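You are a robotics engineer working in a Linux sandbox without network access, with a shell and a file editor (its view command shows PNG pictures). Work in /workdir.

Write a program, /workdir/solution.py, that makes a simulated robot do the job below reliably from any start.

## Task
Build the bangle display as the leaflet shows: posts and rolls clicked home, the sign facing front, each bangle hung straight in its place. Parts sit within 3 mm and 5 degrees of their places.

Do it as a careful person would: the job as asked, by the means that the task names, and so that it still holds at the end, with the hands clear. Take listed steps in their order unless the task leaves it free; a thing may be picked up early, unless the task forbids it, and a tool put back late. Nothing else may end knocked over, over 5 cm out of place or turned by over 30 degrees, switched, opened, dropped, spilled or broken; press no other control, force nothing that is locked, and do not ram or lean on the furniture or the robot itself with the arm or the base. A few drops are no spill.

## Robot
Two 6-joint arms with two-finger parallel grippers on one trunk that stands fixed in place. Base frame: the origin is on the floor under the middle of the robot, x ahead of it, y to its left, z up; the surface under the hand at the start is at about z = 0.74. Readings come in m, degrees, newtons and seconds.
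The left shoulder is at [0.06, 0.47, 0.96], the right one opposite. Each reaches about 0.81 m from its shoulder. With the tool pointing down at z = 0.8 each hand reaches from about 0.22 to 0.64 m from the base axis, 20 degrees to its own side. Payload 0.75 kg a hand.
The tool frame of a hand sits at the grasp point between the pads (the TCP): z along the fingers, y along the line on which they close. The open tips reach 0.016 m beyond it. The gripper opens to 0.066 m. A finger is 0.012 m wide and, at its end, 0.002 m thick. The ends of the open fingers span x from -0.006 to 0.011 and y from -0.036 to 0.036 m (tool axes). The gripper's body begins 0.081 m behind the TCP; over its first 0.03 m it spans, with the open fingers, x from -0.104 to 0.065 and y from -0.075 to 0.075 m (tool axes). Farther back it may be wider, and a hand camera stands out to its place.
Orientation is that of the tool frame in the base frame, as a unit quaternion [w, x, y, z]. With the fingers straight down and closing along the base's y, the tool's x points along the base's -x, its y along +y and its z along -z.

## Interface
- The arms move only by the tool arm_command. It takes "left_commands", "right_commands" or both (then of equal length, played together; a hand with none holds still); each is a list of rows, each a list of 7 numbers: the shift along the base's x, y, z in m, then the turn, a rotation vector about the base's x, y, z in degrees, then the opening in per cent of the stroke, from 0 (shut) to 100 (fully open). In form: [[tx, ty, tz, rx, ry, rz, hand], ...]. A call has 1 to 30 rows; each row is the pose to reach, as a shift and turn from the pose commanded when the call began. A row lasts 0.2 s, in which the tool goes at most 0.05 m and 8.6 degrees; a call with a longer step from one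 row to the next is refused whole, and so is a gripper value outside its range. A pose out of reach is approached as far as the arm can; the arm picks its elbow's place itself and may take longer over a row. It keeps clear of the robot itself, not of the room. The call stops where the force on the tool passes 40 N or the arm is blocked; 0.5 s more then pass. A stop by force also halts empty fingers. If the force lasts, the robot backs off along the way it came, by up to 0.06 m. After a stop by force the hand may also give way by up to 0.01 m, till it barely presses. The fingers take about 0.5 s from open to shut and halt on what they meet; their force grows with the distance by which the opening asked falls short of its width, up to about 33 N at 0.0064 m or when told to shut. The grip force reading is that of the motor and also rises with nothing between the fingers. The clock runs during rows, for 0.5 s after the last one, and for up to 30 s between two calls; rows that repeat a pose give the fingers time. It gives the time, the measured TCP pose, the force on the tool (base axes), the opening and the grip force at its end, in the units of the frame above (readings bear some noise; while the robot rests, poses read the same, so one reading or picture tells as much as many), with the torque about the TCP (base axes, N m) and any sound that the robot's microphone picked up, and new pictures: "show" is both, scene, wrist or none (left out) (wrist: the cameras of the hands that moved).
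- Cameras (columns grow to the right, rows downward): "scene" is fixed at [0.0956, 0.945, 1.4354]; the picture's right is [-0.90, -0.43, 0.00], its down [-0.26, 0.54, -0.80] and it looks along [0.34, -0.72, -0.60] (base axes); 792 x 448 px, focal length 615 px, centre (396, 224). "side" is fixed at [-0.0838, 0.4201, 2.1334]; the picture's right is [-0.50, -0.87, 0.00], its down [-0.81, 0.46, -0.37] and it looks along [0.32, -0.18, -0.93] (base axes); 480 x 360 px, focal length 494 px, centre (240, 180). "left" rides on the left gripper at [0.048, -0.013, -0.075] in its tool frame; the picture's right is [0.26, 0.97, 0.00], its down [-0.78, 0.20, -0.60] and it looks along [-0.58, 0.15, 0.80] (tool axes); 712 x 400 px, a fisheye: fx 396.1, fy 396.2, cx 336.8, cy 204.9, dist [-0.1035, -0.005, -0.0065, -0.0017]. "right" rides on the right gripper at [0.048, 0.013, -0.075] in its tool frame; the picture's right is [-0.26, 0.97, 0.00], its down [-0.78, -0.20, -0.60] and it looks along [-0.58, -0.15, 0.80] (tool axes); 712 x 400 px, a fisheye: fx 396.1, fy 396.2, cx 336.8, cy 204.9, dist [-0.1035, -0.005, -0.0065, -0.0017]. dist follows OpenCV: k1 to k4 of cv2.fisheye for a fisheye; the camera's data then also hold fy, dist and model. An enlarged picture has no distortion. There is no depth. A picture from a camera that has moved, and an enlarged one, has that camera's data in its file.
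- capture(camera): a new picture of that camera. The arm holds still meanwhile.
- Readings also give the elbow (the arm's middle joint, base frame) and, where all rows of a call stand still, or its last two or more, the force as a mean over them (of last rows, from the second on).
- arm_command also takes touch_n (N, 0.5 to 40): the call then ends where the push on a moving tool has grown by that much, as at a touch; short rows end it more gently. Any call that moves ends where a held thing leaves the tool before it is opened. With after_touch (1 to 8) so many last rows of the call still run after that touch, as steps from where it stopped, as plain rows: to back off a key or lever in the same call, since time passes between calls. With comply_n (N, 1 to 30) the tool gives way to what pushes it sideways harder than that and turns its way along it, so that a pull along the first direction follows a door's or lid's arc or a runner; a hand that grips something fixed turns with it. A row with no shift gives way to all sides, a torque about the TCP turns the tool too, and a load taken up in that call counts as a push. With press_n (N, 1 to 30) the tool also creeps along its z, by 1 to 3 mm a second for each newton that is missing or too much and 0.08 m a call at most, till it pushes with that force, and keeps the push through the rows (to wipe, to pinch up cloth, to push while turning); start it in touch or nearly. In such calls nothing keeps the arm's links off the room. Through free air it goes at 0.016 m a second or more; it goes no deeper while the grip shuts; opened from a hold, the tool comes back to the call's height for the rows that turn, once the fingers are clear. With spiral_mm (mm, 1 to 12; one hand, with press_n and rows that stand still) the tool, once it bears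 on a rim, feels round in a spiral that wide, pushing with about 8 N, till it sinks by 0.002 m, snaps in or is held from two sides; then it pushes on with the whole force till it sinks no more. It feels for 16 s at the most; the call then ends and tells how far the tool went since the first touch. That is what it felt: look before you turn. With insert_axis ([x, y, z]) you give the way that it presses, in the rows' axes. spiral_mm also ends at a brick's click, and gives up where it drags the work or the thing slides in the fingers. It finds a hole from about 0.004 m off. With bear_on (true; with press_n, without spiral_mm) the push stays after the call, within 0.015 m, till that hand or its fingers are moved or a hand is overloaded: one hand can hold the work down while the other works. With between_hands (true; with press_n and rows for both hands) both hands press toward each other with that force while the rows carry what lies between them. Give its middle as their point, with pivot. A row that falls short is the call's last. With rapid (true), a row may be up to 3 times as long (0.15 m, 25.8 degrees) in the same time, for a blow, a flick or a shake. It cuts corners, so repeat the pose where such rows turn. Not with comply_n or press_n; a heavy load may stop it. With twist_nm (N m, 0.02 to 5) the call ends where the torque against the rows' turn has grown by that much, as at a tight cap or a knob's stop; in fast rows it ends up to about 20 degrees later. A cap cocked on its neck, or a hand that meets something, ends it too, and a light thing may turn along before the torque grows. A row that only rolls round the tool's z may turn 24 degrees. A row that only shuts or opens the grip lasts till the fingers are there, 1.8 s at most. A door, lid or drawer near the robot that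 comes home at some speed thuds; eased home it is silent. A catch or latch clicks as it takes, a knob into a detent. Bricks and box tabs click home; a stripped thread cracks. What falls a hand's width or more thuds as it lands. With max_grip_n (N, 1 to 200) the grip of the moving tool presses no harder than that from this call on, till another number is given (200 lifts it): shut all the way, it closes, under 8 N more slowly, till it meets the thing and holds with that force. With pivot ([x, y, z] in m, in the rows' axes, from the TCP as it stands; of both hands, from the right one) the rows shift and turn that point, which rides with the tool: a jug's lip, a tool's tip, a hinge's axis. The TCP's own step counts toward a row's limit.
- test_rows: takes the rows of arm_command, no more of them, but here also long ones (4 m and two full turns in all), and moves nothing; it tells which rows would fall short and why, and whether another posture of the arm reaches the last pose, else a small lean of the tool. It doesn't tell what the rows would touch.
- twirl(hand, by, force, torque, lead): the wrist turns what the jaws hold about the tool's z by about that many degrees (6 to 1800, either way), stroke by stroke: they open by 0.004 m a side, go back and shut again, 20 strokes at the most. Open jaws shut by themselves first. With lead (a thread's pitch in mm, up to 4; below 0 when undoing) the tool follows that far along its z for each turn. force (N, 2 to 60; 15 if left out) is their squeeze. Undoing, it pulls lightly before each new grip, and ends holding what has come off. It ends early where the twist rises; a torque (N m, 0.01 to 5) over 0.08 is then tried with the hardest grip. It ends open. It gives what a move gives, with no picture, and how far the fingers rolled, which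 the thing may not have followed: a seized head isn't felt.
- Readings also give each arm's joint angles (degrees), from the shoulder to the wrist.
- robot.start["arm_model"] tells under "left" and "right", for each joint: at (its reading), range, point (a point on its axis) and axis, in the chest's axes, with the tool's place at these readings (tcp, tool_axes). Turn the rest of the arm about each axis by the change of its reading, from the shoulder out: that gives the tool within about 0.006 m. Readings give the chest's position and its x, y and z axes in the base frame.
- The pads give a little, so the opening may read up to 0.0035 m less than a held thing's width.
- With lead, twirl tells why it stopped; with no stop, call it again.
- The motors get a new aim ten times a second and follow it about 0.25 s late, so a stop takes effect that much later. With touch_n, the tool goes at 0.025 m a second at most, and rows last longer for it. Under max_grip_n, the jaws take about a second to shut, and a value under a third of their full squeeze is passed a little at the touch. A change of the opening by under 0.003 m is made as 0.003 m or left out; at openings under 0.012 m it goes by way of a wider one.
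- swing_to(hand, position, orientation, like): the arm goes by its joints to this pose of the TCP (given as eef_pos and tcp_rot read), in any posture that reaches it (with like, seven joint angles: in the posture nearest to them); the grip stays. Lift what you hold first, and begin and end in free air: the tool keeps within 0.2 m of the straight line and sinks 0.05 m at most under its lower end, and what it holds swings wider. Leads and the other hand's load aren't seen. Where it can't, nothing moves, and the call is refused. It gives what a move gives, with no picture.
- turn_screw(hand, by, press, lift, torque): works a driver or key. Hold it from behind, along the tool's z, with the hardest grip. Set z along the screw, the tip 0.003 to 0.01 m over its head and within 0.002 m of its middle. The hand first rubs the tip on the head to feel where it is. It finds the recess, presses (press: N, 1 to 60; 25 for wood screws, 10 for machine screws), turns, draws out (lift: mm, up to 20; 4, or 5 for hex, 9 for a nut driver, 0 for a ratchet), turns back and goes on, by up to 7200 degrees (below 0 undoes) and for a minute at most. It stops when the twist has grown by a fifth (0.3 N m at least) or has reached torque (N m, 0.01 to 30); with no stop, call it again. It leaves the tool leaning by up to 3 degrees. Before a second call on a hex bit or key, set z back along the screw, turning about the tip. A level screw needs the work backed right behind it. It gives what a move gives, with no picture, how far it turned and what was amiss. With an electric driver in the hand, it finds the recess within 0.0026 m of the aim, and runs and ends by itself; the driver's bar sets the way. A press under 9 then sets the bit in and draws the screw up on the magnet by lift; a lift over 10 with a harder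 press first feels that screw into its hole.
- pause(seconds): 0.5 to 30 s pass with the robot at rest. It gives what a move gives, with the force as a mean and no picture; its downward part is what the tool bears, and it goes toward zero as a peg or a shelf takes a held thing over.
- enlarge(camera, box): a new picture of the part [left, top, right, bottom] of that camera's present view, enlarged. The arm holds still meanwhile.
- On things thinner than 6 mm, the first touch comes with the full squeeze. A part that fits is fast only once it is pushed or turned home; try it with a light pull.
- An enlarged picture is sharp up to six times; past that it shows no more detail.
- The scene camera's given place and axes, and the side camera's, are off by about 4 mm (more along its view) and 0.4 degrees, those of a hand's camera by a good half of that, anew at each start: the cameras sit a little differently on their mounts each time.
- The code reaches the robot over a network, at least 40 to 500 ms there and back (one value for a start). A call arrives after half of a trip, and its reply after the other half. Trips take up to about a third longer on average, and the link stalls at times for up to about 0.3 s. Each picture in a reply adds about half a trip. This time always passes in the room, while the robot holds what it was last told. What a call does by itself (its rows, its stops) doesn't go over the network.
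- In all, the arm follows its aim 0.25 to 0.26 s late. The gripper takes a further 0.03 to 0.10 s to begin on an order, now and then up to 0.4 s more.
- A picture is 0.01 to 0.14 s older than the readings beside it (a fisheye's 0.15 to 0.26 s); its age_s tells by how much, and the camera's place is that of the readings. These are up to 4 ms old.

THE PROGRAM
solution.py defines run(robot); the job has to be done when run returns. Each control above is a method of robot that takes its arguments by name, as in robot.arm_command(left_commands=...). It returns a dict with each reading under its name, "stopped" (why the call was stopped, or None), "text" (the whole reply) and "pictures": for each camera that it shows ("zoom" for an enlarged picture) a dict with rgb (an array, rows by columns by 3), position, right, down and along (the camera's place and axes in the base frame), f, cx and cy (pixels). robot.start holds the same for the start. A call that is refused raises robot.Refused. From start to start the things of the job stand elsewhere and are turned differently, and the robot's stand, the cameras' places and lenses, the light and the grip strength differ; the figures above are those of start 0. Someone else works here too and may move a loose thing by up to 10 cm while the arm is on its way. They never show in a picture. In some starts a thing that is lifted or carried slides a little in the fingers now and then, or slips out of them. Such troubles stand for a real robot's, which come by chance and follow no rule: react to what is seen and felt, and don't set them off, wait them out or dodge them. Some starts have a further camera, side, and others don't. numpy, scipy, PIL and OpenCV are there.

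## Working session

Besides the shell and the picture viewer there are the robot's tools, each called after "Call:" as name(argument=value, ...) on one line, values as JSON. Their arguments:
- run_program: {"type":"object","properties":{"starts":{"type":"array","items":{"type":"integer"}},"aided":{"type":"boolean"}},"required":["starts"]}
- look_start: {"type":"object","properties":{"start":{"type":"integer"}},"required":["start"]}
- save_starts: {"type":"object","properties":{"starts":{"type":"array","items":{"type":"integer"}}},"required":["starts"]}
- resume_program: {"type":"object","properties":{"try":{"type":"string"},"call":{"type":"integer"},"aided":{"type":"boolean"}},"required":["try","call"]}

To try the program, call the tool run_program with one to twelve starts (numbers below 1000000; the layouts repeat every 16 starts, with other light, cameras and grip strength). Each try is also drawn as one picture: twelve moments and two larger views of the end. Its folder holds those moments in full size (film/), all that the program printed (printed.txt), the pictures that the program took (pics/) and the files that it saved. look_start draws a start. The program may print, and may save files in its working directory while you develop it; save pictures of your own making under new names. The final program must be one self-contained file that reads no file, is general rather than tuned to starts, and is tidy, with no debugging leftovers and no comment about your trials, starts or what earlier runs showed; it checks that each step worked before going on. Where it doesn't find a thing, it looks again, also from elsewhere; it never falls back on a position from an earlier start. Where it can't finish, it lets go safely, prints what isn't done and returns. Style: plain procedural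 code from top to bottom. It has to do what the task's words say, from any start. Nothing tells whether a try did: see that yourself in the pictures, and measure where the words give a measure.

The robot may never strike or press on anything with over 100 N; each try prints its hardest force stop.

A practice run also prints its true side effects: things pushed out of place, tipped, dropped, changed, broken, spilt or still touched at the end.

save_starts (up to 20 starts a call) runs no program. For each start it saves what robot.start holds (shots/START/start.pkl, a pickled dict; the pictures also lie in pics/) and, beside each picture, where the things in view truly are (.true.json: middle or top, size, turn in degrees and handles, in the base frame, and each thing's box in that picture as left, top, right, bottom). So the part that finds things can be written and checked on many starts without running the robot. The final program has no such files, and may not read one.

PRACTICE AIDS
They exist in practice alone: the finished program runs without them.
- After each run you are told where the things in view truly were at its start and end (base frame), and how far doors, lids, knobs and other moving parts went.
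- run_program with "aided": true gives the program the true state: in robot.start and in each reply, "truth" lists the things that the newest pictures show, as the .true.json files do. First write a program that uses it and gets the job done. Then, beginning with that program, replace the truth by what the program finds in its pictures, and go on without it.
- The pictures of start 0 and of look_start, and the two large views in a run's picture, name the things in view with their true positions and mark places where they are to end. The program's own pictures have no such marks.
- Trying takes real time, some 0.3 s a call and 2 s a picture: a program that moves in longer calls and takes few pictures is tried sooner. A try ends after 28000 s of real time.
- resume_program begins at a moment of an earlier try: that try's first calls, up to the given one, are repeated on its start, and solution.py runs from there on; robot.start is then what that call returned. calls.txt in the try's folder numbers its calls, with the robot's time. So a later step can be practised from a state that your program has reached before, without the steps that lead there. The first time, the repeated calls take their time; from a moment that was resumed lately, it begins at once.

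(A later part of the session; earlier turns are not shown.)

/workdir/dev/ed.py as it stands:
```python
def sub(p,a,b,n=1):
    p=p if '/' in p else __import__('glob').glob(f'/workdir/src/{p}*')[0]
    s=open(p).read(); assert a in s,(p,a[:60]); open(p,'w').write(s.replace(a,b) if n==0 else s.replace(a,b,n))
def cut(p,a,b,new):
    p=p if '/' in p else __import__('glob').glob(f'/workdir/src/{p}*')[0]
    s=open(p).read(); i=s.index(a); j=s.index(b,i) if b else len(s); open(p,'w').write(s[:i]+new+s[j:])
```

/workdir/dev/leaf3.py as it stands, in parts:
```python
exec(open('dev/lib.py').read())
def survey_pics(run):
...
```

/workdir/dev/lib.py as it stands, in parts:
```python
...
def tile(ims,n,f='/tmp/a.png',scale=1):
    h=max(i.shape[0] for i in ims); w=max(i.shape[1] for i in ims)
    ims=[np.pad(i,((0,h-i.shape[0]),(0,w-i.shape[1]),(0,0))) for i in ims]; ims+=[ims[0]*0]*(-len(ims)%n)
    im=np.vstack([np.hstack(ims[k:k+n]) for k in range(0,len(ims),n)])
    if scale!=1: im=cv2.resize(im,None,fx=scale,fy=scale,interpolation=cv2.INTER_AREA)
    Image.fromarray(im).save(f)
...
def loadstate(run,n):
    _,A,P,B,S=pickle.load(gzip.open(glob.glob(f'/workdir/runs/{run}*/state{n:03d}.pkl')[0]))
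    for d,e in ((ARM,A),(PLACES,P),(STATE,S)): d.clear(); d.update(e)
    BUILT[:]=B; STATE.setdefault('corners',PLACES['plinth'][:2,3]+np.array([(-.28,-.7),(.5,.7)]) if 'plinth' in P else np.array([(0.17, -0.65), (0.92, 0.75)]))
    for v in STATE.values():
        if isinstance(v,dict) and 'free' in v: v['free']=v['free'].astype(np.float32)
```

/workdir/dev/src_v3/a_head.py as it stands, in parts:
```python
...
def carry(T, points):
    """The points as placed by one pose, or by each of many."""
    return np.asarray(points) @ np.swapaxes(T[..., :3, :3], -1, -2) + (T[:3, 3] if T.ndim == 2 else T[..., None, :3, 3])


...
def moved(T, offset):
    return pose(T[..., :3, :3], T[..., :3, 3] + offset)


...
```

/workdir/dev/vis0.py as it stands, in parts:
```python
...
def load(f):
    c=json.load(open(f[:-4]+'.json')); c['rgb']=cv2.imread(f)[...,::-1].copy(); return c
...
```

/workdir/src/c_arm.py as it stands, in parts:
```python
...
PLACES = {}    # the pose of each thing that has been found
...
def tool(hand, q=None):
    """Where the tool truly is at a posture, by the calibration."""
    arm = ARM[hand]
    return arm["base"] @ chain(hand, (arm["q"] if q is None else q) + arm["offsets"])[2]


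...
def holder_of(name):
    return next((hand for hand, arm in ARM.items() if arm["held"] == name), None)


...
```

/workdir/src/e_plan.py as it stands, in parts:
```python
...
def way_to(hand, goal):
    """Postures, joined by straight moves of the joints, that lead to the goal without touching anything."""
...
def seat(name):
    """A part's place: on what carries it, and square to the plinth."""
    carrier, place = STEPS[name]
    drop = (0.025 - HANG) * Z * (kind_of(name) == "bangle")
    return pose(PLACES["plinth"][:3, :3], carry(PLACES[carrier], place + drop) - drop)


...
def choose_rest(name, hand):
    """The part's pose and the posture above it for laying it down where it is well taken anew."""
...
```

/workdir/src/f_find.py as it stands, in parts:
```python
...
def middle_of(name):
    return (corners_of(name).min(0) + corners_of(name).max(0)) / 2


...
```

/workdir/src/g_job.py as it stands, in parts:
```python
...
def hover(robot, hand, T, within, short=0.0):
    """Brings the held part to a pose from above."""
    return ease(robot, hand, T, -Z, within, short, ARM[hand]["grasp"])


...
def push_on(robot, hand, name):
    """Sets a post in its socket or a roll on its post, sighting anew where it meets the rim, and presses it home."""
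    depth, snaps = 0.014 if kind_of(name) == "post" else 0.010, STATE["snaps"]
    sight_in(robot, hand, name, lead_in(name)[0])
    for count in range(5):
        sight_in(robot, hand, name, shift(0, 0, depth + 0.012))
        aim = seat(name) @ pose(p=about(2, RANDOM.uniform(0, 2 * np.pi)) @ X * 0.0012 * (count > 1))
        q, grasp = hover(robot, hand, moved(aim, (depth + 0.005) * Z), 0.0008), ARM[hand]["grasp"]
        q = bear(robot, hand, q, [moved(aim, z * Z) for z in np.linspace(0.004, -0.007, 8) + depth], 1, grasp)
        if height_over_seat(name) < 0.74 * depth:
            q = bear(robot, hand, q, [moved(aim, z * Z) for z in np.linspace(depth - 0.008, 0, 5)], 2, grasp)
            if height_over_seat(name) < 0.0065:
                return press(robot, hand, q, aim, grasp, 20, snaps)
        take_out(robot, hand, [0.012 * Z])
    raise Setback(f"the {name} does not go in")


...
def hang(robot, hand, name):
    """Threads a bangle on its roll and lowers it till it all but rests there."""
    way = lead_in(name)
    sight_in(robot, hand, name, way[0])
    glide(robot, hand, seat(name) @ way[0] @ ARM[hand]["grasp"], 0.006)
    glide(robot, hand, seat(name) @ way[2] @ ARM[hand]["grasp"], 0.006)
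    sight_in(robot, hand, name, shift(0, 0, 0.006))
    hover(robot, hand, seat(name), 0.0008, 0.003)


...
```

```bash
cd /workdir && grep -n "SETBACK" runs/01[89]_*/log.txt | sed 's/  */ /g' | cut -c1-150; for r in 018_start140 019_start148; do n=$(grep "pink bangle sits badly" runs/$r/log.txt | head -1 | awk '{print $1}'); echo $r; dev/lg $r $((n-26)) $n "refine|anchor"; done
```

```text
runs/018_start135/log.txt:126:226 SETBACK the tall post does not go in
runs/018_start135/log.txt:222:377 SETBACK the blue bangle is not where it was
runs/018_start135/log.txt:253:434 SETBACK the orange bangle slipped out
runs/018_start139/log.txt:207:350 SETBACK the blue bangle is not where it was
runs/018_start140/log.txt:104:161 SETBACK the tall post sits askew in the fingers
runs/018_start140/log.txt:318:553 SETBACK the pink bangle sits badly
runs/018_start141/log.txt:30: 35 SETBACK the sign slipped out
runs/018_start141/log.txt:48: 67 SETBACK the sign is not where it was
runs/019_start148/log.txt:154:245 SETBACK the right arm was stopped: stopped in row 22 (right hand): the force on the tool passed its limit at 40 N (t
runs/019_start148/log.txt:163:270 SETBACK the right arm was stopped: stopped in row 17 (right hand): the arm was blocked (hand on something outside); 
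runs/019_start148/log.txt:172:294 SETBACK the right arm was stopped: stopped in row 28 (right hand): the arm was blocked (hand on something outside); 
runs/019_start148/log.txt:303:547 SETBACK the pink bangle sits badly
runs/019_start156/log.txt:39: 55 SETBACK the sign is not to be found
runs/019_start156/log.txt:44:112 SETBACK the sign is not to be found
runs/019_start156/log.txt:49:166 SETBACK the sign is not to be found
runs/019_start156/log.txt:59:237 SETBACK the sign is not to be found
runs/019_start156/log.txt:64:293 SETBACK the sign is not to be found
runs/019_start156/log.txt:74:347 SETBACK the sign is not to be found
runs/019_start156/log.txt:79:403 SETBACK the sign is not to be found
runs/019_start156/log.txt:84:458 SETBACK the sign is not to be found
runs/019_start156/log.txt:94:491 SETBACK the sign is not to be found
runs/019_start156/log.txt:99:550 SETBACK the sign is not to be found
runs/019_start162/log.txt:118:194 SETBACK the tall post does not go in
runs/019_start171/log.txt:143:220 SETBACK the cream roll slipped out
018_start140
527 observed pink bangle [2.41 61.33 12.96]mm [-0.19 -0.35 4.2]deg truth ([0.653, 0.16, 0.937], -176.0, 89)
528 ease 1 [-0.28 -0.34 1.13]mm [-0.2 -0.44 -0.13]deg trim [0. 0. 0. 0. 0. 0.]
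532 observed pink bangle [1.73 59.04 12.47]mm [-0.32 -0.61 0.63]deg truth ([0.652, 0.157, 0.936], -180.0, 90)
535 ease 1 [-0.05 0.4 2.08]mm [-0.26 -0.38 -0.16]deg trim [0. 0. 0. 0. 0. 0.]
539 observed pink bangle [1.01 0.8 8.58]mm [-0.13 -0.65 0.01]deg truth ([0.652, 0.099, 0.932], -180.0, 90)
543 ease 4 [0.89 1.39 0.8]mm [-0.09 -0.25 0.24]deg trim [-0.01 0.03 -0.05 -0.15 0.31 -0.]
543 let_go left t=1573
544 grip left 26 -> 25.6 0.0
553 observed pink bangle [0.41 2.28 0.74]mm [-0.4 0. 0.79]deg truth ([0.651, 0.1, 0.925], -179.0, 90)
553 SETBACK the pink bangle sits badly
553 free_hands t=1602
019_start148
521 observed pink bangle [-3.44 51.17 9.88]mm [1.36 -0.16 -11.95]deg truth ([0.546, 0.148, 0.934], 172.0, 91)
522 ease 1 [0.45 1.21 0.4]mm [-0.01 -0.1 0.29]deg trim [0. 0. 0. 0. 0. 0.]
527 observed pink bangle [1.15 57.56 12.14]mm [-0.19 -0.37 -0.4]deg truth ([0.551, 0.154, 0.936], 178.0, 90)
531 ease 2 [0.73 -0.31 -0.27]mm [0.18 0.12 -0.01]deg trim [-0.03 0.03 0.13 0.23 0.16 -0.05]
535 observed pink bangle [1.06 -1.76 6.44]mm [0.02 -0.01 -0.47]deg truth ([0.55, 0.095, 0.931], 179.0, 90)
538 ease 3 [-0.58 -1.83 0.38]mm [-0.29 -0.12 -0.11]deg trim [-0.18 0.05 0. -0.06 0.07 -0.06]
538 let_go left t=1621
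539 grip left 24 -> 24.4 0.0
547 observed pink bangle [-0.17 -2.28 0.63]mm [0.03 -0. 0.12]deg truth ([0.549, 0.095, 0.925], 180.0, 90)
547 SETBACK the pink bangle sits badly
547 free_hands t=1648
```

```bash
cd /workdir && cat > /tmp/s.py <<'E'
import glob,re,numpy as np
np.set_printoptions(suppress=True,precision=2,linewidth=200)
rows=[]
for f in sorted(glob.glob('runs/01[789]_*/log.txt')):
    L=open(f).read().split('\n')
    for i,l in enumerate(L):
        if 'let_go' in l and 'ease' in L[i-1] and any('bangle' in x for x in L[i-2:i]):
            e=[float(x) for x in re.findall(r'\[([^\]]*)\]mm',L[i-1])[0].split()]
            for m in L[i:i+14]:
                if 'observed' in m and 'bangle' in m:
                    o=[float(x) for x in re.findall(r'\[([^\]]*)\]mm',m)[0].split()]; d=[float(x) for x in re.findall(r'\[([^\]]*)\]deg',m)[0].split()]
                    t=re.findall(r'truth \(\[([^\]]*)\]',m); ty=float(t[0].split(',')[1])*1e3 if t else np.nan
                    ty=(ty+25)%50-25; ty=ty-3 if ty>0 else ty+3
                    rows.append((e[1],o[1],ty,o[0],d[0],d[2])); break
R=np.array(rows); print(len(R)); print('std ease y, obs y, truth y, obs x, roll, yaw',np.nanstd(R,0)); print('max',np.nanmax(abs(R),0)); print('resid',np.std(R[:,1]-R[:,0]),np.corrcoef(R[:,0],R[:,1])[0,1]); print(np.percentile(abs(R[:,0]),[50,75,90,95]))
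print('truth-obs',np.nanstd(R[:,2]-R[:,1]))
E
python3 /tmp/s.py
```

```text
138
std ease y, obs y, truth y, obs x, roll, yaw [0.61 0.82 1.12 0.22 0.31 0.5 ]
max [1.83 2.28 3.   0.77 1.17 2.2 ]
resid 0.5183388848407113 0.7769103529229654
[0.41 0.69 0.98 1.13]
truth-obs 0.8658919759956654
```

```bash
cd /workdir && cat > /tmp/s.py <<'E'
import glob,re,pickle,numpy as np
np.set_printoptions(suppress=True,precision=1,linewidth=200)
rows=[]
for d in sorted(glob.glob('runs/01[789]_*')):
    th={}
    for n,name,kw,r,A in pickle.load(open(d+'/replies.pkl','rb')):
        for t in r.get('truth') or []: th[t['name']]=t
    p=np.array(th['marble plinth']['centre'])
    row=[(np.array(th[c+' bangle']['centre'])-p)[1]*1e3-47*s for c,s in (('blue',-1),('orange',1),('green',-1),('pink',1))]
    if max(map(abs,row))<10:
        L=open(d+'/log.txt').read(); ob=[float(re.findall(r'observed '+c+r' bangle \[([^\]]*)\]',L)[-1].split()[1]) for c in ('blue','orange','green','pink')]
        rows.append(row+ob); print(d[-3:],p,np.array(row),np.array(ob))
R=np.array(rows); print(R.mean(0),R.std(0),(R[:,:4]-R[:,4:]).mean(0),(R[:,:4]-R[:,4:]).std(0))
E
python3 /tmp/s.py
```

```text
114 [0.6 0.  0.8] [-1.  0.  0.  0.] [-0.6  0.3  1.5  0.6]
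117 [0.5 0.1 0.8] [ 0.  0.  0. -1.] [ 0.6  0.5  0.8 -0.6]
118 [0.5 0.  0.8] [-1.  0.  1. -1.] [ 0.   0.7  1.4 -0.8]
119 [0.6 0.  0.8] [0. 0. 0. 0.] [ 0.1 -0.2  0.7 -0.3]
121 [0.5 0.  0.8] [2. 2. 1. 2.] [1.1 1.  0.3 1.2]
122 [0.5 0.1 0.8] [ 0.  1.  1. -1.] [-0.9  0.1  1.   0.2]
123 [0.6 0.1 0.8] [0. 0. 1. 1.] [ 0.5 -0.1  0.8 -0.4]
124 [0.6 0.1 0.8] [1. 2. 0. 2.] [ 0.5  2.  -0.3  0.6]
125 [0.5 0.1 0.8] [-1. -1.  1.  0.] [-0.9 -0.6  0.6 -0.8]
126 [0.6 0.  0.8] [ 0.  0.  0. -1.] [-0.1  0.2  1.1 -0.4]
128 [0.5 0.1 0.8] [ 0. -1. -1.  1.] [-0.1 -0.7 -1.   1.4]
129 [0.5 0.1 0.8] [ 0.  1.  0. -1.] [-0.8  0.7  0.8 -1.3]
131 [0.5 0.  0.8] [ 0.  0.  0. -1.] [-0.   0.6  1.  -1. ]
133 [0.5 0.1 0.8] [-1.  1.  0.  0.] [-1.   1.3  0.4 -0.6]
135 [0.6 0.  0.8] [ 1.  0. -2. -1.] [ 1.6 -0.1 -0.4 -0.6]
137 [0.5 0.  0.8] [ 0. -1. -1.  1.] [ 0.2 -0.4 -1.4 -0.1]
138 [0.5 0.1 0.8] [1. 1. 0. 0.] [-0.1  0.6  0.6 -0.2]
139 [0.6 0.1 0.8] [ 0.  0. -1.  2.] [ 1.1  0.6 -1.3  1.3]
140 [0.6 0.1 0.8] [ 1.  1. -2.  1.] [ 1.3  1.3 -1.8  0.3]
141 [0.5 0.1 0.8] [ 1.  2. -1.  0.] [ 0.3  1.3 -0.2 -0.1]
142 [0.6 0.  0.8] [-1.  0.  0.  1.] [-0.6  0.1  0.4  0.6]
143 [0.5 0.1 0.8] [0. 1. 0. 0.] [-1.   0.7  0.3 -0.7]
144 [0.5 0.1 0.8] [ 0.  1. -1.  0.] [-1.   0.2 -0.6  0.2]
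146 [0.6 0.  0.8] [0. 1. 0. 0.] [-0.6  0.4  0.5 -0.6]
148 [0.5 0.1 0.8] [-1.  1.  1. -1.] [-1.4  0.6  1.6 -0.8]
150 [0.5 0.  0.8] [-1. -1.  1. -1.] [-0.4 -0.6  2.  -0.4]
151 [0.6 0.  0.8] [-1.  1. -2.  0.] [-1.5  1.3 -0.9  0.7]
152 [0.5 0.  0.8] [0. 2. 0. 1.] [-0.4  1.2 -0.3  0.2]
155 [0.6 0.1 0.8] [-1. -1. -2.  0.] [ 0.1 -0.2 -1.2 -0.2]
157 [0.5 0.1 0.8] [0. 0. 0. 0.] [ 0.3  0.7  0.5 -0.1]
159 [0.5 0.1 0.8] [ 1.  0.  2. -1.] [ 0.4  0.1  2.1 -1.7]
162 [0.6 0.  0.8] [1. 1. 1. 1.] [0.8 0.8 1.1 0.4]
167 [0.6 0.  0.8] [ 0.  0. -1. -1.] [ 0.3  0.8 -0.2 -0.5]
171 [0.6 0.1 0.8] [ 1.  1. -1.  0.] [ 0.3  0.2 -0.8 -0.4]
[ 0.   0.4 -0.1  0.1 -0.1  0.5  0.3 -0.1] [0.8 0.9 1.  0.9 0.8 0.6 1.  0.7] [ 0.1 -0.  -0.4  0.2] [0.6 0.5 0.6 0.6]
```

```bash
cd /workdir && cat > /tmp/e.py <<'E'
exec(open('/workdir/dev/ed.py').read())
sub('g','''    hover(robot, hand, seat(name), 0.0008, 0.003)
''','''    aim = seat(name)
    for _ in range(3):
        hover(robot, hand, aim, 0.0008, 0.003)
        miss = (seat(name) - PLACES[name])[1, 3]
        if abs(miss) < 0.0008:
            break
        aim = moved(aim, 0.7 * miss * Y)
''')
E
python3 /tmp/e.py; python3 - <<'E'
import os; os.chdir('/workdir')
exec(open('dev/lib.py').read())
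ims=[]
for s in range(16):
    im=cv2.imread(f'shots/{s}/pics/000_scene.png')[...,::-1]; t=[t for t in json.load(open(f'shots/{s}/pics/000_scene.true.json'))['things'] if 'leaf' in t['name']]
    cr=np.ascontiguousarray(im[60:448,0:400]); cv2.putText(cr,str(s),(5,25),0,.9,(255,0,0),2); ims.append(cr)
tile(ims,4)
E
```

```text
(no output)
```

View /tmp/a.png

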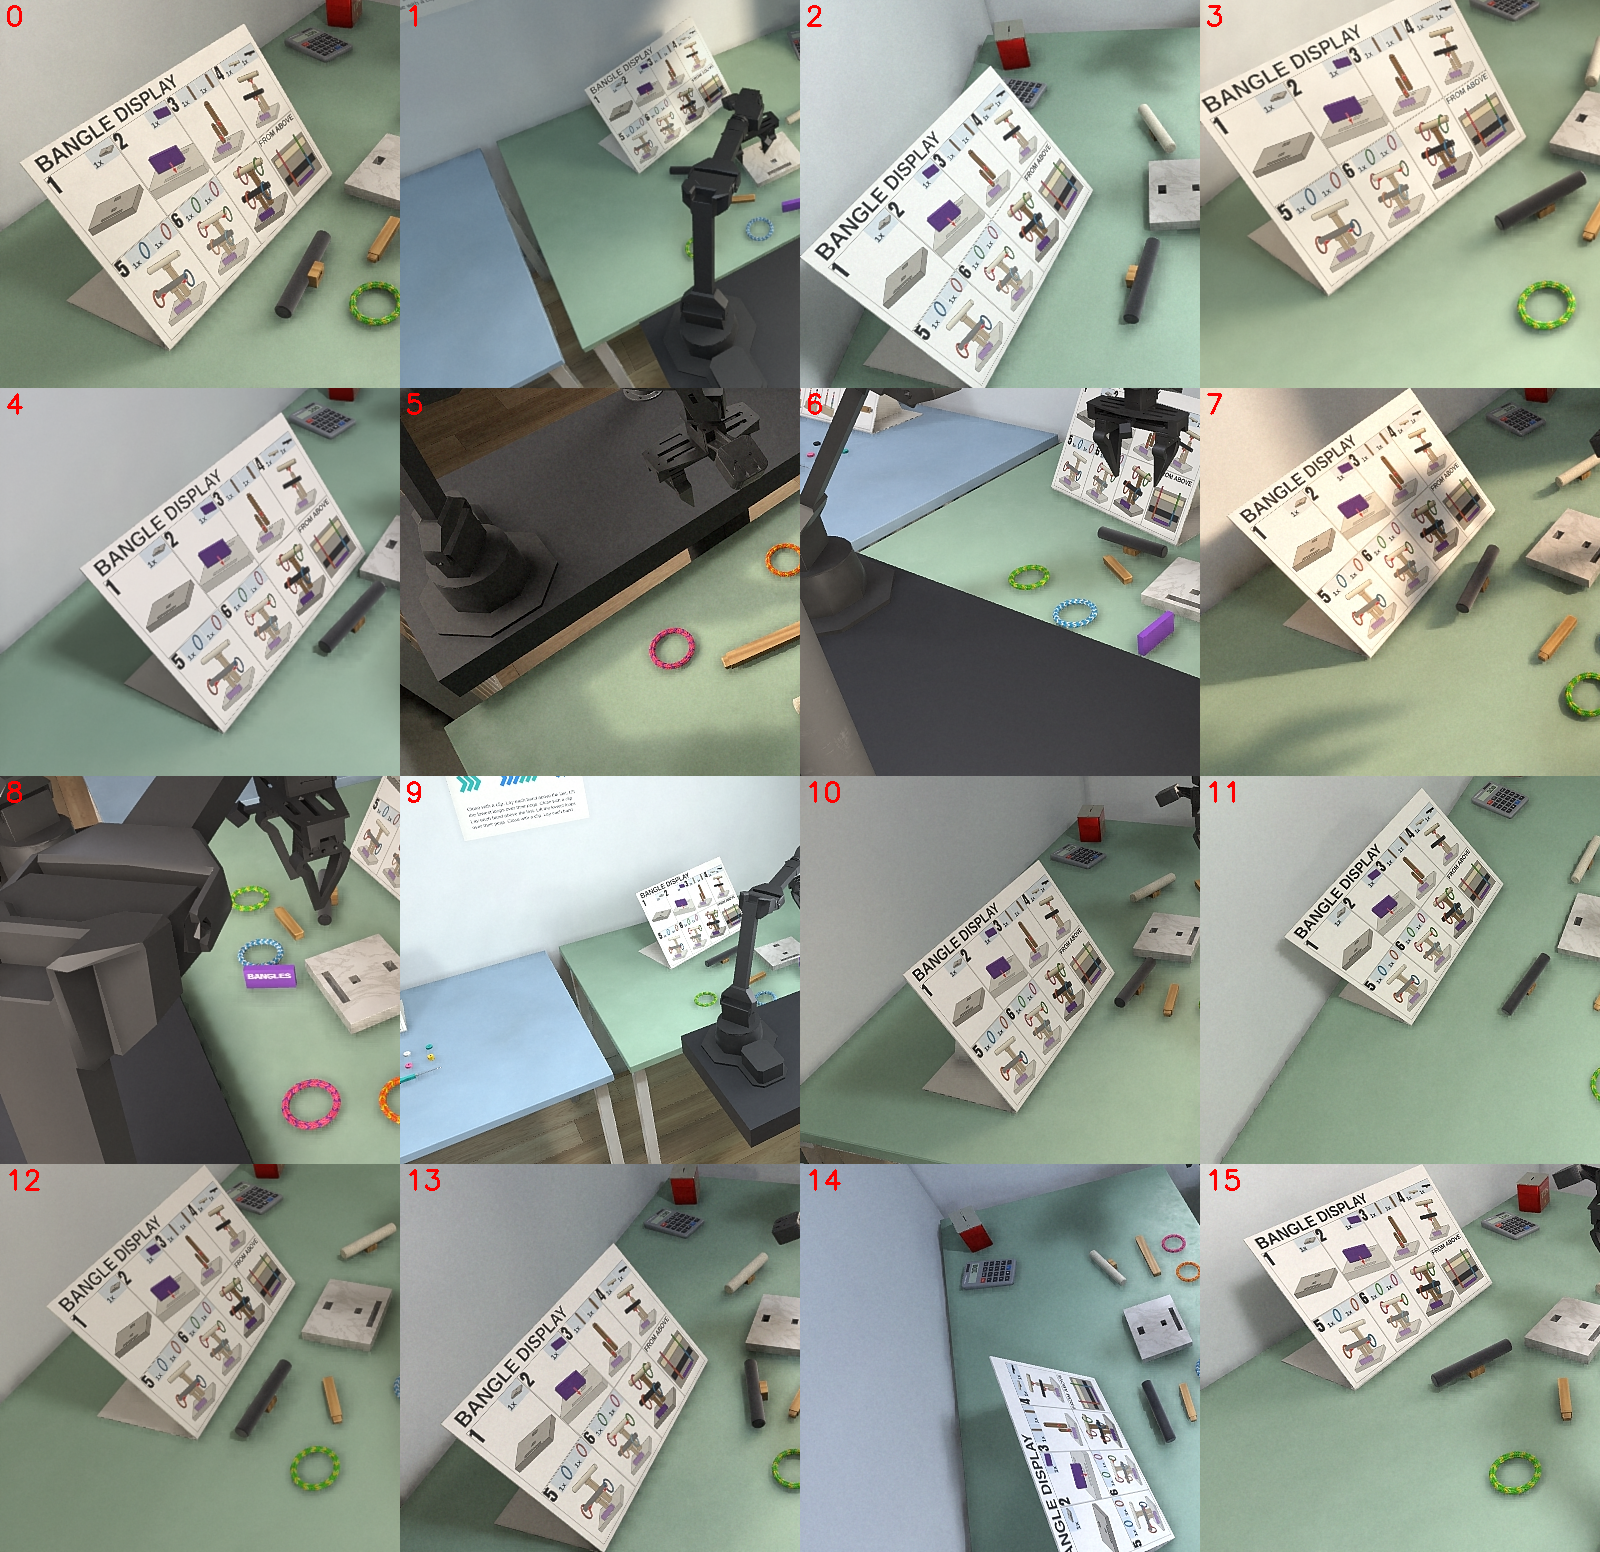

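```bash
cd /workdir && dev/lg 019_start156 0 56 "anchor" | cut -c1-150; ls runs/019_start156/state*.pkl | head; cat > /tmp/t.py <<'E'
exec(open('dev/lib.py').read())
import time
for f in sorted(glob.glob('runs/019_start156/state*.pkl'))[:5]:
    loadstate('019_start156',int(f[-7:-4])); h=holder_of('sign')
    if h:
        for k in range(4):
            t=time.time(); T,q=choose_rest('sign',h); print(f[-7:],(carry(T,middle_of('sign'))*1e3).round(),T[:3,2],round(time.time()-t,1),[tool(h,w)[:3,3] for w in way_to(h,q)])
E
python3 /tmp/t.py
```

```text
 0 free_hands t=0
 2 swing left
 4 swing right
 4 survey t=13
 21 found plinth [603. 55. 752.] [-2. 5. 0.]
 21 found leaflet [845. 189. 872.] None
 21 found sign [404. 7. 760.] [-2. 3. 0.]
 21 found tall post [525. -199. 752.] [-4. 5. 4.]
 21 found short post [564. 273. 749.] [-2. 6. 2.]
 21 found black roll [765. 358. 753.] [89. 57. -6.]
 21 found cream roll [631. -190. 759.] [-2. 4. 0.]
 21 found blue bangle [429. 208. 745.] [-3. 7. -0.]
 21 found orange bangle [398. -114. 745.] [-2. 5. -0.]
 21 found green bangle [551. 407. 745.] [2. 7. -0.]
 21 found pink bangle [434. -231. 745.] [-3. 3. -0.]
 21 left [-0.1 -0.35 -0.12 0.31 -0.95 -0.11] [-3.14 2.05 3.04]mm [-0.03 -0.03 -0.02]deg
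 21 right [-0.45 0.13 0.06 1.23 2.17 1.08] [5.63 1.4 2.83]mm [0.03 0.05 -0.07]deg
 21 build_in sign t=51
 21 locate sign t=51
 23 located sign [405. 5. 760.] err [-1. 1. 0.] z [0. -0.01 1.] o023_001
 23 pick sign t=60
 23 choice right z [0.14 0.21 -0.97] y [-0.8 0.6 0.01] at [0. -2. 40.] [55. 43. 71. -1. 49. -0.]
 25 refine sign 1 0.89 [2.61 -1.99 -1.6]mm [-2.46 -3.33 0.59]deg o025_002
 28 ease 2 [0.24 0.55 0.38]mm [0.09 -0.25 0.32]deg trim [0. 0. 0. 0. 0. 0.]
 29 grip right 0 -> 10.9 33.1
 30 put sign t=75
 30 set_down sign t=75
 35 ease 3 [-0.09 -1.47 0.36]mm [-0.1 0.03 -0.05]deg trim [-0.07 -0.15 -0.18 -0.01 0.19 0.06]
 35 let_go right t=91
 36 >> arm_command ['heard: thud, thud']
 36 grip right 27 -> 26.7 0.1
 37 locate sign t=96
 43 refine sign 2 0.00 [-2.75 0.2 -1.32]mm [1.46 0.73 -2.37]deg o043_003
 47 refine sign 3 0.00 [-1.63 -1.21 -2.86]mm [-0.66 2.36 -4.08]deg o047_004
 51 refine sign 3 0.00 [-2.57 0.78 -1.66]mm [1.99 1.92 -1.85]deg o051_005
 54 refine sign 3 0.00 [0.62 -0.38 1.31]mm [-0.67 0.03 -0.66]deg o054_006
 55 SETBACK the sign is not to be found
 55 free_hands t=137
runs/019_start156/state000.pkl
runs/019_start156/state021.pkl
runs/019_start156/state023.pkl
runs/019_start156/state030.pkl
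runs/019_start156/state055.pkl
runs/019_start156/state112.pkl
runs/019_start156/state166.pkl
runs/019_start156/state220.pkl
runs/019_start156/state237.pkl
runs/019_start156/state293.pkl
030.pkl [441.  -4. 762.] [0. 0. 1.] 0.7 [array([0.41, 0.01, 0.82]), array([0.43, 0.01, 0.84]), array([0.45, 0.01, 0.85]), array([ 0.44, -0.  ,  0.82])]
030.pkl [425. -17. 762.] [0. 0. 1.] 0.6 [array([0.41, 0.01, 0.82]), array([ 0.45, -0.03,  0.84]), array([ 0.45, -0.03,  0.84]), array([ 0.43, -0.02,  0.82])]
030.pkl [439. -16. 762.] [0. 0. 1.] 0.7 [array([0.41, 0.01, 0.82]), array([0.44, 0.  , 0.84]), array([ 0.46, -0.  ,  0.86]), array([ 0.44, -0.02,  0.82])]
030.pkl [489. -69. 762.] [0. 0. 1.] 0.7 [array([0.41, 0.01, 0.82]), array([ 0.48, -0.07,  0.86]), array([ 0.49, -0.07,  0.86]), array([ 0.49, -0.07,  0.82])]
```

```bash
cd /workdir && dev/mk
```

```text
(no output)
```

Call:
run_program(starts=[164,172,187,188,160,161,163,165,166,168,169,173], aided=true)

```text
start 164: the program ran to its end; ended at 1563 s after 521 calls; force stops 0; side effects: none; picture: runs/020_start164/film.png
truly, at the start (base frame, m): orange bangle middle [0.356, -0.118, 0.745], turned -97.0 degrees; blue bangle middle [0.306, 0.189, 0.745], turned -103.0 degrees; pink bangle middle [0.346, -0.232, 0.745], turned -150.0 degrees; green bangle middle [0.319, 0.302, 0.745], turned -108.0 degrees; name sign middle [0.34, 0.002, 0.76], turned -97.0 degrees; short post middle [0.408, 0.127, 0.747], turned 178.0 degrees; black roll middle [0.536, 0.238, 0.759], turned -100.0 degrees; tall post middle [0.485, -0.214, 0.748], turned 22.0 degrees; cream roll middle [0.564, -0.182, 0.759], turned -86.0 degrees; marble plinth middle [0.505, 0.05, 0.752], turned -90.0 degrees; leaflet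 middle [0.701, 0.277, 0.873], turned -93.0 degrees
truly, at the end (base frame, m): orange bangle middle [0.487, 0.097, 0.85], turned 0.0 degrees; blue bangle middle [0.484, 0.004, 0.85], turned 0.0 degrees; pink bangle middle [0.55, 0.096, 0.924], turned 179.0 degrees; green bangle middle [0.551, 0.002, 0.924], turned 0.0 degrees; name sign middle [0.452, 0.05, 0.77], turned -91.0 degrees; short post middle [0.485, 0.05, 0.8], turned 90.0 degrees; black roll middle [0.485, 0.05, 0.859], turned 88.0 degrees; tall post middle [0.55, 0.049, 0.838], turned -89.0 degrees; cream roll middle [0.55, 0.049, 0.934], turned -89.0 degrees; leaflet middle [0.701, 0.277, 0.873], turned -93.0 degrees
Setback: the black roll is not where it was.
The display is built.

start 172: the program ran to its end; ended at 1578 s after 544 calls; force stops 0; side effects: none; picture: runs/020_start172/film.png
truly, at the start (base frame, m): orange bangle middle [0.4, -0.119, 0.745], turned -91.0 degrees; blue bangle middle [0.432, 0.201, 0.745], turned -71.0 degrees; pink bangle middle [0.437, -0.234, 0.745], turned -69.0 degrees; green bangle middle [0.549, 0.4, 0.745], turned 36.0 degrees; name sign middle [0.406, 0.004, 0.76], turned 54.0 degrees; short post middle [0.566, 0.267, 0.747], turned -150.0 degrees; black roll middle [0.676, 0.301, 0.759], turned -94.0 degrees; tall post middle [0.529, -0.204, 0.748], turned 8.0 degrees; cream roll middle [0.633, -0.194, 0.759], turned -122.0 degrees; marble plinth middle [0.605, 0.05, 0.752], turned -90.0 degrees
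truly, at the end (base frame, m): orange bangle middle [0.588, 0.099, 0.85], turned -1.0 degrees; blue bangle middle [0.585, 0.006, 0.85], turned 179.0 degrees; pink bangle middle [0.653, 0.098, 0.924], turned -180.0 degrees; green bangle middle [0.65, 0.005, 0.924], turned 180.0 degrees; name sign middle [0.553, 0.053, 0.77], turned -91.0 degrees; short post middle [0.587, 0.053, 0.8], turned 90.0 degrees; black roll middle [0.587, 0.053, 0.859], turned -91.0 degrees; tall post middle [0.652, 0.052, 0.838], turned -90.0 degrees; cream roll middle [0.652, 0.052, 0.934], turned -92.0 degrees
The display is built.

start 187: the program ran to its end; ended at 1722 s after 592 calls; force stops 0; side effects: none; picture: runs/020_start187/film.png
truly, at the start (base frame, m): orange bangle middle [0.429, -0.092, 0.745], turned 60.0 degrees; blue bangle middle [0.43, 0.182, 0.745], turned -93.0 degrees; pink bangle middle [0.438, -0.24, 0.745], turned -92.0 degrees; green bangle middle [0.482, 0.401, 0.745], turned 156.0 degrees; name sign middle [0.444, 0.083, 0.76], turned -75.0 degrees; short post middle [0.537, 0.207, 0.747], turned 165.0 degrees; black roll middle [0.712, 0.241, 0.759], turned -104.0 degrees; tall post middle [0.523, -0.196, 0.748], turned -6.0 degrees; cream roll middle [0.685, -0.151, 0.759], turned -96.0 degrees; marble plinth middle [0.605, 0.05, 0.752], turned -90.0 degrees
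truly, at the end (base frame, m): orange bangle middle [0.584, 0.098, 0.849], turned -1.0 degrees; blue bangle middle [0.586, 0.004, 0.849], turned 1.0 degrees; pink bangle middle [0.65, 0.098, 0.925], turned -180.0 degrees; green bangle middle [0.649, 0.004, 0.924], turned -179.0 degrees; name sign middle [0.551, 0.051, 0.77], turned -90.0 degrees; short post middle [0.585, 0.051, 0.8], turned 90.0 degrees; black roll middle [0.585, 0.051, 0.859], turned -89.0 degrees; tall post middle [0.65, 0.051, 0.838], turned -89.0 degrees; cream roll middle [0.65, 0.051, 0.934], turned -91.0 degrees
The display is built.

start 188: the program ran to its end; ended at 1889 s after 637 calls; force stops 0; side effects: none; picture: runs/020_start188/film.png
truly, at the start (base frame, m): orange bangle middle [0.4, -0.119, 0.745], turned -91.0 degrees; blue bangle middle [0.432, 0.201, 0.745], turned -71.0 degrees; pink bangle middle [0.437, -0.234, 0.745], turned -69.0 degrees; green bangle middle [0.549, 0.4, 0.745], turned 36.0 degrees; name sign middle [0.406, 0.004, 0.76], turned 54.0 degrees; short post middle [0.566, 0.267, 0.747], turned -150.0 degrees; black roll middle [0.676, 0.301, 0.759], turned -94.0 degrees; tall post middle [0.529, -0.204, 0.748], turned 8.0 degrees; cream roll middle [0.633, -0.194, 0.759], turned -122.0 degrees; marble plinth middle [0.605, 0.05, 0.752], turned -90.0 degrees
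truly, at the end (base frame, m): orange bangle middle [0.585, 0.097, 0.85], turned 0.0 degrees; blue bangle middle [0.585, 0.003, 0.849], turned -180.0 degrees; pink bangle middle [0.651, 0.096, 0.924], turned -179.0 degrees; green bangle middle [0.648, 0.002, 0.924], turned 179.0 degrees; name sign middle [0.551, 0.05, 0.77], turned -90.0 degrees; short post middle [0.585, 0.05, 0.8], turned 91.0 degrees; black roll middle [0.585, 0.05, 0.859], turned -90.0 degrees; tall post middle [0.65, 0.05, 0.838], turned -89.0 degrees; cream roll middle [0.65, 0.05, 0.934], turned -92.0 degrees
The display is built.

start 160: the program ran to its end; ended at 1465 s after 469 calls; force stops 0; side effects: none; picture: runs/020_start160/film.png
truly, at the start (base frame, m): orange bangle middle [0.265, 0.007, 0.745], turned 99.0 degrees; blue bangle middle [0.255, 0.292, 0.745], turned -97.0 degrees; pink bangle middle [0.258, -0.113, 0.745], turned -111.0 degrees; green bangle middle [0.365, 0.432, 0.745], turned -5.0 degrees; name sign middle [0.359, 0.268, 0.76], turned -97.0 degrees; short post middle [0.41, 0.314, 0.747], turned -178.0 degrees; black roll middle [0.478, 0.43, 0.753], turned 100.0 degrees; tall post middle [0.394, -0.105, 0.748], turned -25.0 degrees; cream roll middle [0.52, -0.08, 0.759], turned -85.0 degrees; marble plinth middle [0.455, 0.15, 0.752], turned -90.0 degrees; leaflet middle [0.669, 0.408, 0.873], turned -91.0 degrees
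truly, at the end (base frame, m): orange bangle middle [0.435, 0.197, 0.849], turned -180.0 degrees; blue bangle middle [0.435, 0.104, 0.849], turned -177.0 degrees; pink bangle middle [0.499, 0.197, 0.925], turned 0.0 degrees; green bangle middle [0.501, 0.103, 0.924], turned 0.0 degrees; name sign middle [0.401, 0.15, 0.77], turned -90.0 degrees; short post middle [0.435, 0.15, 0.8], turned 91.0 degrees; black roll middle [0.435, 0.15, 0.859], turned 90.0 degrees; tall post middle [0.5, 0.15, 0.838], turned -91.0 degrees; cream roll middle [0.5, 0.15, 0.934], turned -88.0 degrees; leaflet middle [0.669, 0.408, 0.873], turned -91.0 degrees; marble plinth middle [0.455, 0.15, 0.752], turned -90.0 degrees
The display is built.

start 161: the program ran to its end; ended at 1647 s after 536 calls; force stops 0; side effects: none; picture: runs/020_start161/film.png
truly, at the start (base frame, m): orange bangle middle [0.293, -0.127, 0.745], turned -86.0 degrees; blue bangle middle [0.306, 0.202, 0.745], turned 17.0 degrees; pink bangle middle [0.32, -0.276, 0.745], turned -110.0 degrees; green bangle middle [0.342, 0.374, 0.745], turned -115.0 degrees; name sign middle [0.315, 0.077, 0.76], turned 74.0 degrees; short post middle [0.427, 0.206, 0.747], turned 155.0 degrees; black roll middle [0.579, 0.266, 0.753], turned 58.0 degrees; tall post middle [0.447, -0.179, 0.748], turned -27.0 degrees; cream roll middle [0.612, -0.147, 0.759], turned -84.0 degrees; marble plinth middle [0.505, 0.05, 0.752], turned -90.0 degrees
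truly, at the end (base frame, m): orange bangle middle [0.485, 0.098, 0.85], turned 0.0 degrees; blue bangle middle [0.485, 0.004, 0.849], turned 0.0 degrees; pink bangle middle [0.55, 0.096, 0.924], turned 0.0 degrees; green bangle middle [0.551, 0.003, 0.924], turned 0.0 degrees; name sign middle [0.451, 0.05, 0.77], turned -91.0 degrees; short post middle [0.485, 0.05, 0.8], turned 90.0 degrees; black roll middle [0.485, 0.05, 0.859], turned 90.0 degrees; tall post middle [0.55, 0.049, 0.838], turned -90.0 degrees; cream roll middle [0.55, 0.049, 0.934], turned -89.0 degrees
The display is built.

start 163: the program ran to its end; ended at 1539 s after 483 calls; force stops 0; side effects: none; picture: runs/020_start163/film.png
truly, at the start (base frame, m): orange bangle middle [0.299, -0.16, 0.745], turned -83.0 degrees; blue bangle middle [0.26, 0.15, 0.745], turned -94.0 degrees; pink bangle middle [0.394, -0.364, 0.745], turned -116.0 degrees; green bangle middle [0.396, 0.38, 0.745], turned -167.0 degrees; name sign middle [0.314, 0.007, 0.76], turned -28.0 degrees; short post middle [0.388, 0.205, 0.747], turned 179.0 degrees; black roll middle [0.477, 0.217, 0.759], turned -119.0 degrees; tall post middle [0.481, -0.235, 0.748], turned 0.0 degrees; cream roll middle [0.545, -0.193, 0.759], turned -77.0 degrees; marble plinth middle [0.455, 0.0, 0.752], turned -90.0 degrees
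truly, at the end (base frame, m): orange bangle middle [0.435, 0.048, 0.849], turned 0.0 degrees; blue bangle middle [0.434, -0.047, 0.85], turned 180.0 degrees; pink bangle middle [0.499, 0.047, 0.925], turned 0.0 degrees; green bangle middle [0.5, -0.046, 0.924], turned 179.0 degrees; name sign middle [0.401, 0.001, 0.77], turned -91.0 degrees; short post middle [0.435, 0.001, 0.8], turned 91.0 degrees; black roll middle [0.435, 0.001, 0.859], turned 89.0 degrees; tall post middle [0.5, 0.0, 0.838], turned 89.0 degrees; cream roll middle [0.5, 0.0, 0.934], turned -90.0 degrees
The display is built.

start 165: the program ran to its end; ended at 2062 s after 585 calls; force stops 0; side effects: none; picture: runs/020_start165/film.png
truly, at the start (base frame, m): orange bangle middle [0.308, -0.033, 0.745], turned 161.0 degrees; blue bangle middle [0.277, 0.195, 0.745], turned 133.0 degrees; pink bangle middle [0.317, -0.301, 0.745], turned -75.0 degrees; green bangle middle [0.356, 0.345, 0.745], turned -69.0 degrees; name sign middle [0.293, 0.099, 0.76], turned 160.0 degrees; short post middle [0.512, 0.204, 0.747], turned 148.0 degrees; black roll middle [0.441, 0.279, 0.759], turned -90.0 degrees; tall post middle [0.425, -0.169, 0.748], turned -16.0 degrees; cream roll middle [0.564, -0.139, 0.759], turned -104.0 degrees; marble plinth middle [0.455, 0.05, 0.752], turned -90.0 degrees
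truly, at the end (base frame, m): orange bangle middle [0.436, 0.097, 0.849], turned -179.0 degrees; blue bangle middle [0.435, 0.004, 0.849], turned 0.0 degrees; pink bangle middle [0.501, 0.098, 0.924], turned 0.0 degrees; green bangle middle [0.501, 0.004, 0.925], turned -179.0 degrees; name sign middle [0.402, 0.049, 0.77], turned -90.0 degrees; short post middle [0.436, 0.05, 0.8], turned 91.0 degrees; black roll middle [0.436, 0.05, 0.859], turned -90.0 degrees; tall post middle [0.501, 0.05, 0.838], turned 90.0 degrees; cream roll middle [0.501, 0.05, 0.934], turned -90.0 degrees; leaflet middle [0.697, 0.309, 0.873], turned -79.0 degrees
Setback: the sign sits askew in the fingers.
Setback: the black roll is not seen where it should be.
The display is built.

start 166: the program ran to its end; ended at 1472 s after 477 calls; force stops 0; side effects: none; picture: runs/020_start166/film.png
truly, at the start (base frame, m): orange bangle middle [0.313, -0.138, 0.745], turned -6.0 degrees; blue bangle middle [0.304, 0.172, 0.745], turned -67.0 degrees; pink bangle middle [0.287, -0.27, 0.745], turned -93.0 degrees; green bangle middle [0.354, 0.32, 0.745], turned -145.0 degrees; name sign middle [0.307, 0.006, 0.76], turned 172.0 degrees; short post middle [0.454, 0.184, 0.747], turned 151.0 degrees; black roll middle [0.529, 0.196, 0.759], turned -92.0 degrees; tall post middle [0.456, -0.278, 0.748], turned 18.0 degrees; cream roll middle [0.542, -0.245, 0.759], turned -97.0 degrees; marble plinth middle [0.455, 0.0, 0.752], turned -90.0 degrees
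truly, at the end (base frame, m): orange bangle middle [0.435, 0.047, 0.85], turned 1.0 degrees; blue bangle middle [0.434, -0.047, 0.849], turned -180.0 degrees; pink bangle middle [0.498, 0.048, 0.924], turned 1.0 degrees; green bangle middle [0.501, -0.047, 0.925], turned -1.0 degrees; name sign middle [0.401, 0.0, 0.77], turned -90.0 degrees; short post middle [0.435, 0.0, 0.8], turned 92.0 degrees; black roll middle [0.435, 0.0, 0.859], turned -91.0 degrees; tall post middle [0.5, 0.0, 0.838], turned 89.0 degrees; cream roll middle [0.5, 0.0, 0.934], turned -88.0 degrees
The display is built.

start 168: the program ran to its end; ended at 1748 s after 481 calls; force stops 0; side effects: none; picture: runs/020_start168/film.png
truly, at the start (base frame, m): orange bangle middle [0.397, -0.23, 0.745], turned -86.0 degrees; blue bangle middle [0.333, 0.158, 0.745], turned -88.0 degrees; pink bangle middle [0.282, -0.171, 0.745], turned -116.0 degrees; green bangle middle [0.374, 0.328, 0.745], turned 176.0 degrees; name sign middle [0.322, 0.077, 0.76], turned -28.0 degrees; short post middle [0.408, 0.216, 0.747], turned -178.0 degrees; black roll middle [0.504, 0.25, 0.753], turned -115.0 degrees; tall post middle [0.511, -0.222, 0.748], turned -8.0 degrees; cream roll middle [0.583, -0.187, 0.759], turned -93.0 degrees; marble plinth middle [0.455, 0.0, 0.752], turned -90.0 degrees; leaflet middle [0.719, 0.173, 0.873], turned -87.0 degrees
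truly, at the end (base frame, m): orange bangle middle [0.434, 0.048, 0.85], turned 0.0 degrees; blue bangle middle [0.435, -0.047, 0.849], turned 180.0 degrees; pink bangle middle [0.499, 0.048, 0.924], turned 0.0 degrees; green bangle middle [0.5, -0.047, 0.925], turned 180.0 degrees; name sign middle [0.401, 0.0, 0.77], turned -91.0 degrees; short post middle [0.435, 0.0, 0.8], turned 91.0 degrees; black roll middle [0.435, 0.0, 0.859], turned 90.0 degrees; tall post middle [0.5, 0.0, 0.838], turned 89.0 degrees; cream roll middle [0.5, 0.0, 0.934], turned -89.0 degrees
Setback: the grip missed the green bangle.
The display is built.

start 169: the program ran to its end; ended at 1507 s after 471 calls; force stops 0; side effects: none; picture: runs/020_start169/film.png
truly, at the start (base frame, m): orange bangle middle [0.301, -0.055, 0.745], turned 85.0 degrees; blue bangle middle [0.303, 0.245, 0.745], turned -90.0 degrees; pink bangle middle [0.379, -0.166, 0.745], turned -60.0 degrees; green bangle middle [0.41, 0.417, 0.745], turned 95.0 degrees; name sign middle [0.374, 0.039, 0.76], turned 165.0 degrees; short post middle [0.422, 0.22, 0.747], turned -169.0 degrees; black roll middle [0.592, 0.255, 0.759], turned -78.0 degrees; tall post middle [0.481, -0.202, 0.748], turned 11.0 degrees; cream roll middle [0.63, -0.191, 0.759], turned -55.0 degrees; marble plinth middle [0.505, 0.05, 0.752], turned -90.0 degrees
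truly, at the end (base frame, m): orange bangle middle [0.487, 0.096, 0.85], turned -179.0 degrees; blue bangle middle [0.484, 0.003, 0.849], turned 180.0 degrees; pink bangle middle [0.55, 0.097, 0.924], turned -180.0 degrees; green bangle middle [0.551, 0.002, 0.924], turned 180.0 degrees; name sign middle [0.452, 0.05, 0.77], turned -90.0 degrees; short post middle [0.486, 0.05, 0.8], turned 91.0 degrees; black roll middle [0.486, 0.05, 0.859], turned -91.0 degrees; tall post middle [0.551, 0.05, 0.838], turned -89.0 degrees; cream roll middle [0.551, 0.05, 0.934], turned -90.0 degrees
The display is built.

start 173: the program ran to its end; ended at 1670 s after 530 calls; force stops 0; side effects: none; picture: runs/020_start173/film.png
truly, at the start (base frame, m): orange bangle middle [0.367, -0.129, 0.745], turned -96.0 degrees; blue bangle middle [0.308, 0.198, 0.745], turned -104.0 degrees; pink bangle middle [0.309, -0.25, 0.745], turned -68.0 degrees; green bangle middle [0.42, 0.404, 0.745], turned -110.0 degrees; name sign middle [0.321, 0.087, 0.76], turned 151.0 degrees; short post middle [0.436, 0.248, 0.747], turned 169.0 degrees; black roll middle [0.521, 0.253, 0.753], turned 110.0 degrees; tall post middle [0.482, -0.217, 0.748], turned 4.0 degrees; cream roll middle [0.633, -0.11, 0.759], turned -109.0 degrees; marble plinth middle [0.505, 0.05, 0.752], turned -90.0 degrees
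truly, at the end (base frame, m): orange bangle middle [0.485, 0.096, 0.849], turned -1.0 degrees; blue bangle middle [0.485, 0.003, 0.849], turned -180.0 degrees; pink bangle middle [0.55, 0.096, 0.924], turned 179.0 degrees; green bangle middle [0.55, 0.004, 0.925], turned 179.0 degrees; name sign middle [0.451, 0.05, 0.77], turned -90.0 degrees; short post middle [0.485, 0.05, 0.8], turned 90.0 degrees; black roll middle [0.485, 0.05, 0.859], turned 90.0 degrees; tall post middle [0.55, 0.05, 0.838], turned 89.0 degrees; cream roll middle [0.55, 0.05, 0.934], turned -89.0 degrees
The display is built.
```

```bash
cd /workdir; grep -n ">>" runs/020_*/log.txt | grep -v "heard: snap'\]" | sed 's/  */ /g' | cut -c1-160; grep -h " table " runs/020_*/log.txt | sed 's/  */ /g' | sort | uniq -c | head -30; grep -c "set_down" runs/020_*/log.txt | tr '\n' ' '; echo; grep -c "drag" runs/020_*/log.txt | tr '\n' ' '; echo; grep -h "^ *[0-9]* end" runs/020_*/log.txt | cut -c1-50; grep SETBACK runs/020_*/log.txt | sed 's/  */ /g'
```

```text
runs/020_start173/log.txt:71: 97 >> arm_command ['heard: pop']
runs/020_start187/log.txt:67: 91 >> arm_command ['heard: pop']
      2  21 table [-0.26 -0.69 0.52 0.7 ]
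      1  21 table [-0.26 -0.7 0.52 0.7 ]
      1  21 table [-0.26 -0.7 0.53 0.7 ]
      1  21 table [-0.27 -0.69 0.52 0.71]
      1  21 table [-0.27 -0.7 0.51 0.7 ]
      2  21 table [-0.27 -0.7 0.51 0.71]
      1  21 table [-0.27 -0.7 0.52 0.71]
      1  21 table [-0.27 -0.7 0.53 0.7 ]
      1  21 table [-0.27 -0.71 0.52 0.71]
      1  22 table [-0.26 -0.69 0.52 0.69]
      1 201 table [-0.27 -0.69 0.52 0.71]
runs/020_start160/log.txt:0 runs/020_start161/log.txt:0 runs/020_start163/log.txt:0 runs/020_start164/log.txt:0 runs/020_start165/log.txt:0 runs/020_start166/log.txt:0 runs/020_start168/log.txt:0 runs/020_start169/log.txt:0 runs/020_start172/log.txt:1 runs/020_start173/log.txt:0 runs/020_start187/log.txt:0 runs/020_start188/log.txt:1 
runs/020_start160/log.txt:0 runs/020_start161/log.txt:0 runs/020_start163/log.txt:0 runs/020_start164/log.txt:0 runs/020_start165/log.txt:0 runs/020_start166/log.txt:0 runs/020_start168/log.txt:0 runs/020_start169/log.txt:0 runs/020_start172/log.txt:0 runs/020_start173/log.txt:0 runs/020_start187/log.txt:0 runs/020_start188/log.txt:0 
469 end t=1465 real 1866 cpu 175 ['plinth', 'short
536 end t=1647 real 2298 cpu 216 ['plinth', 'short
483 end t=1539 real 2085 cpu 205 ['plinth', 'short
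521 end t=1563 real 2123 cpu 203 ['plinth', 'short
585 end t=2062 real 2733 cpu 304 ['plinth', 'short
477 end t=1472 real 2093 cpu 214 ['plinth', 'short
481 end t=1748 real 2340 cpu 220 ['plinth', 'short
471 end t=1507 real 1997 cpu 182 ['plinth', 'short
544 end t=1578 real 2097 cpu 159 ['plinth', 'short
530 end t=1670 real 2240 cpu 202 ['plinth', 'short
592 end t=1722 real 2323 cpu 159 ['plinth', 'short
637 end t=1888 real 2407 cpu 185 ['plinth', 'short
runs/020_start164/log.txt:183 SETBACK the black roll is not where it was
runs/020_start165/log.txt: 57 SETBACK the sign sits askew in the fingers
runs/020_start165/log.txt:273 SETBACK the black roll is not seen where it should be
runs/020_start168/log.txt:371 SETBACK the grip missed the green bangle
```

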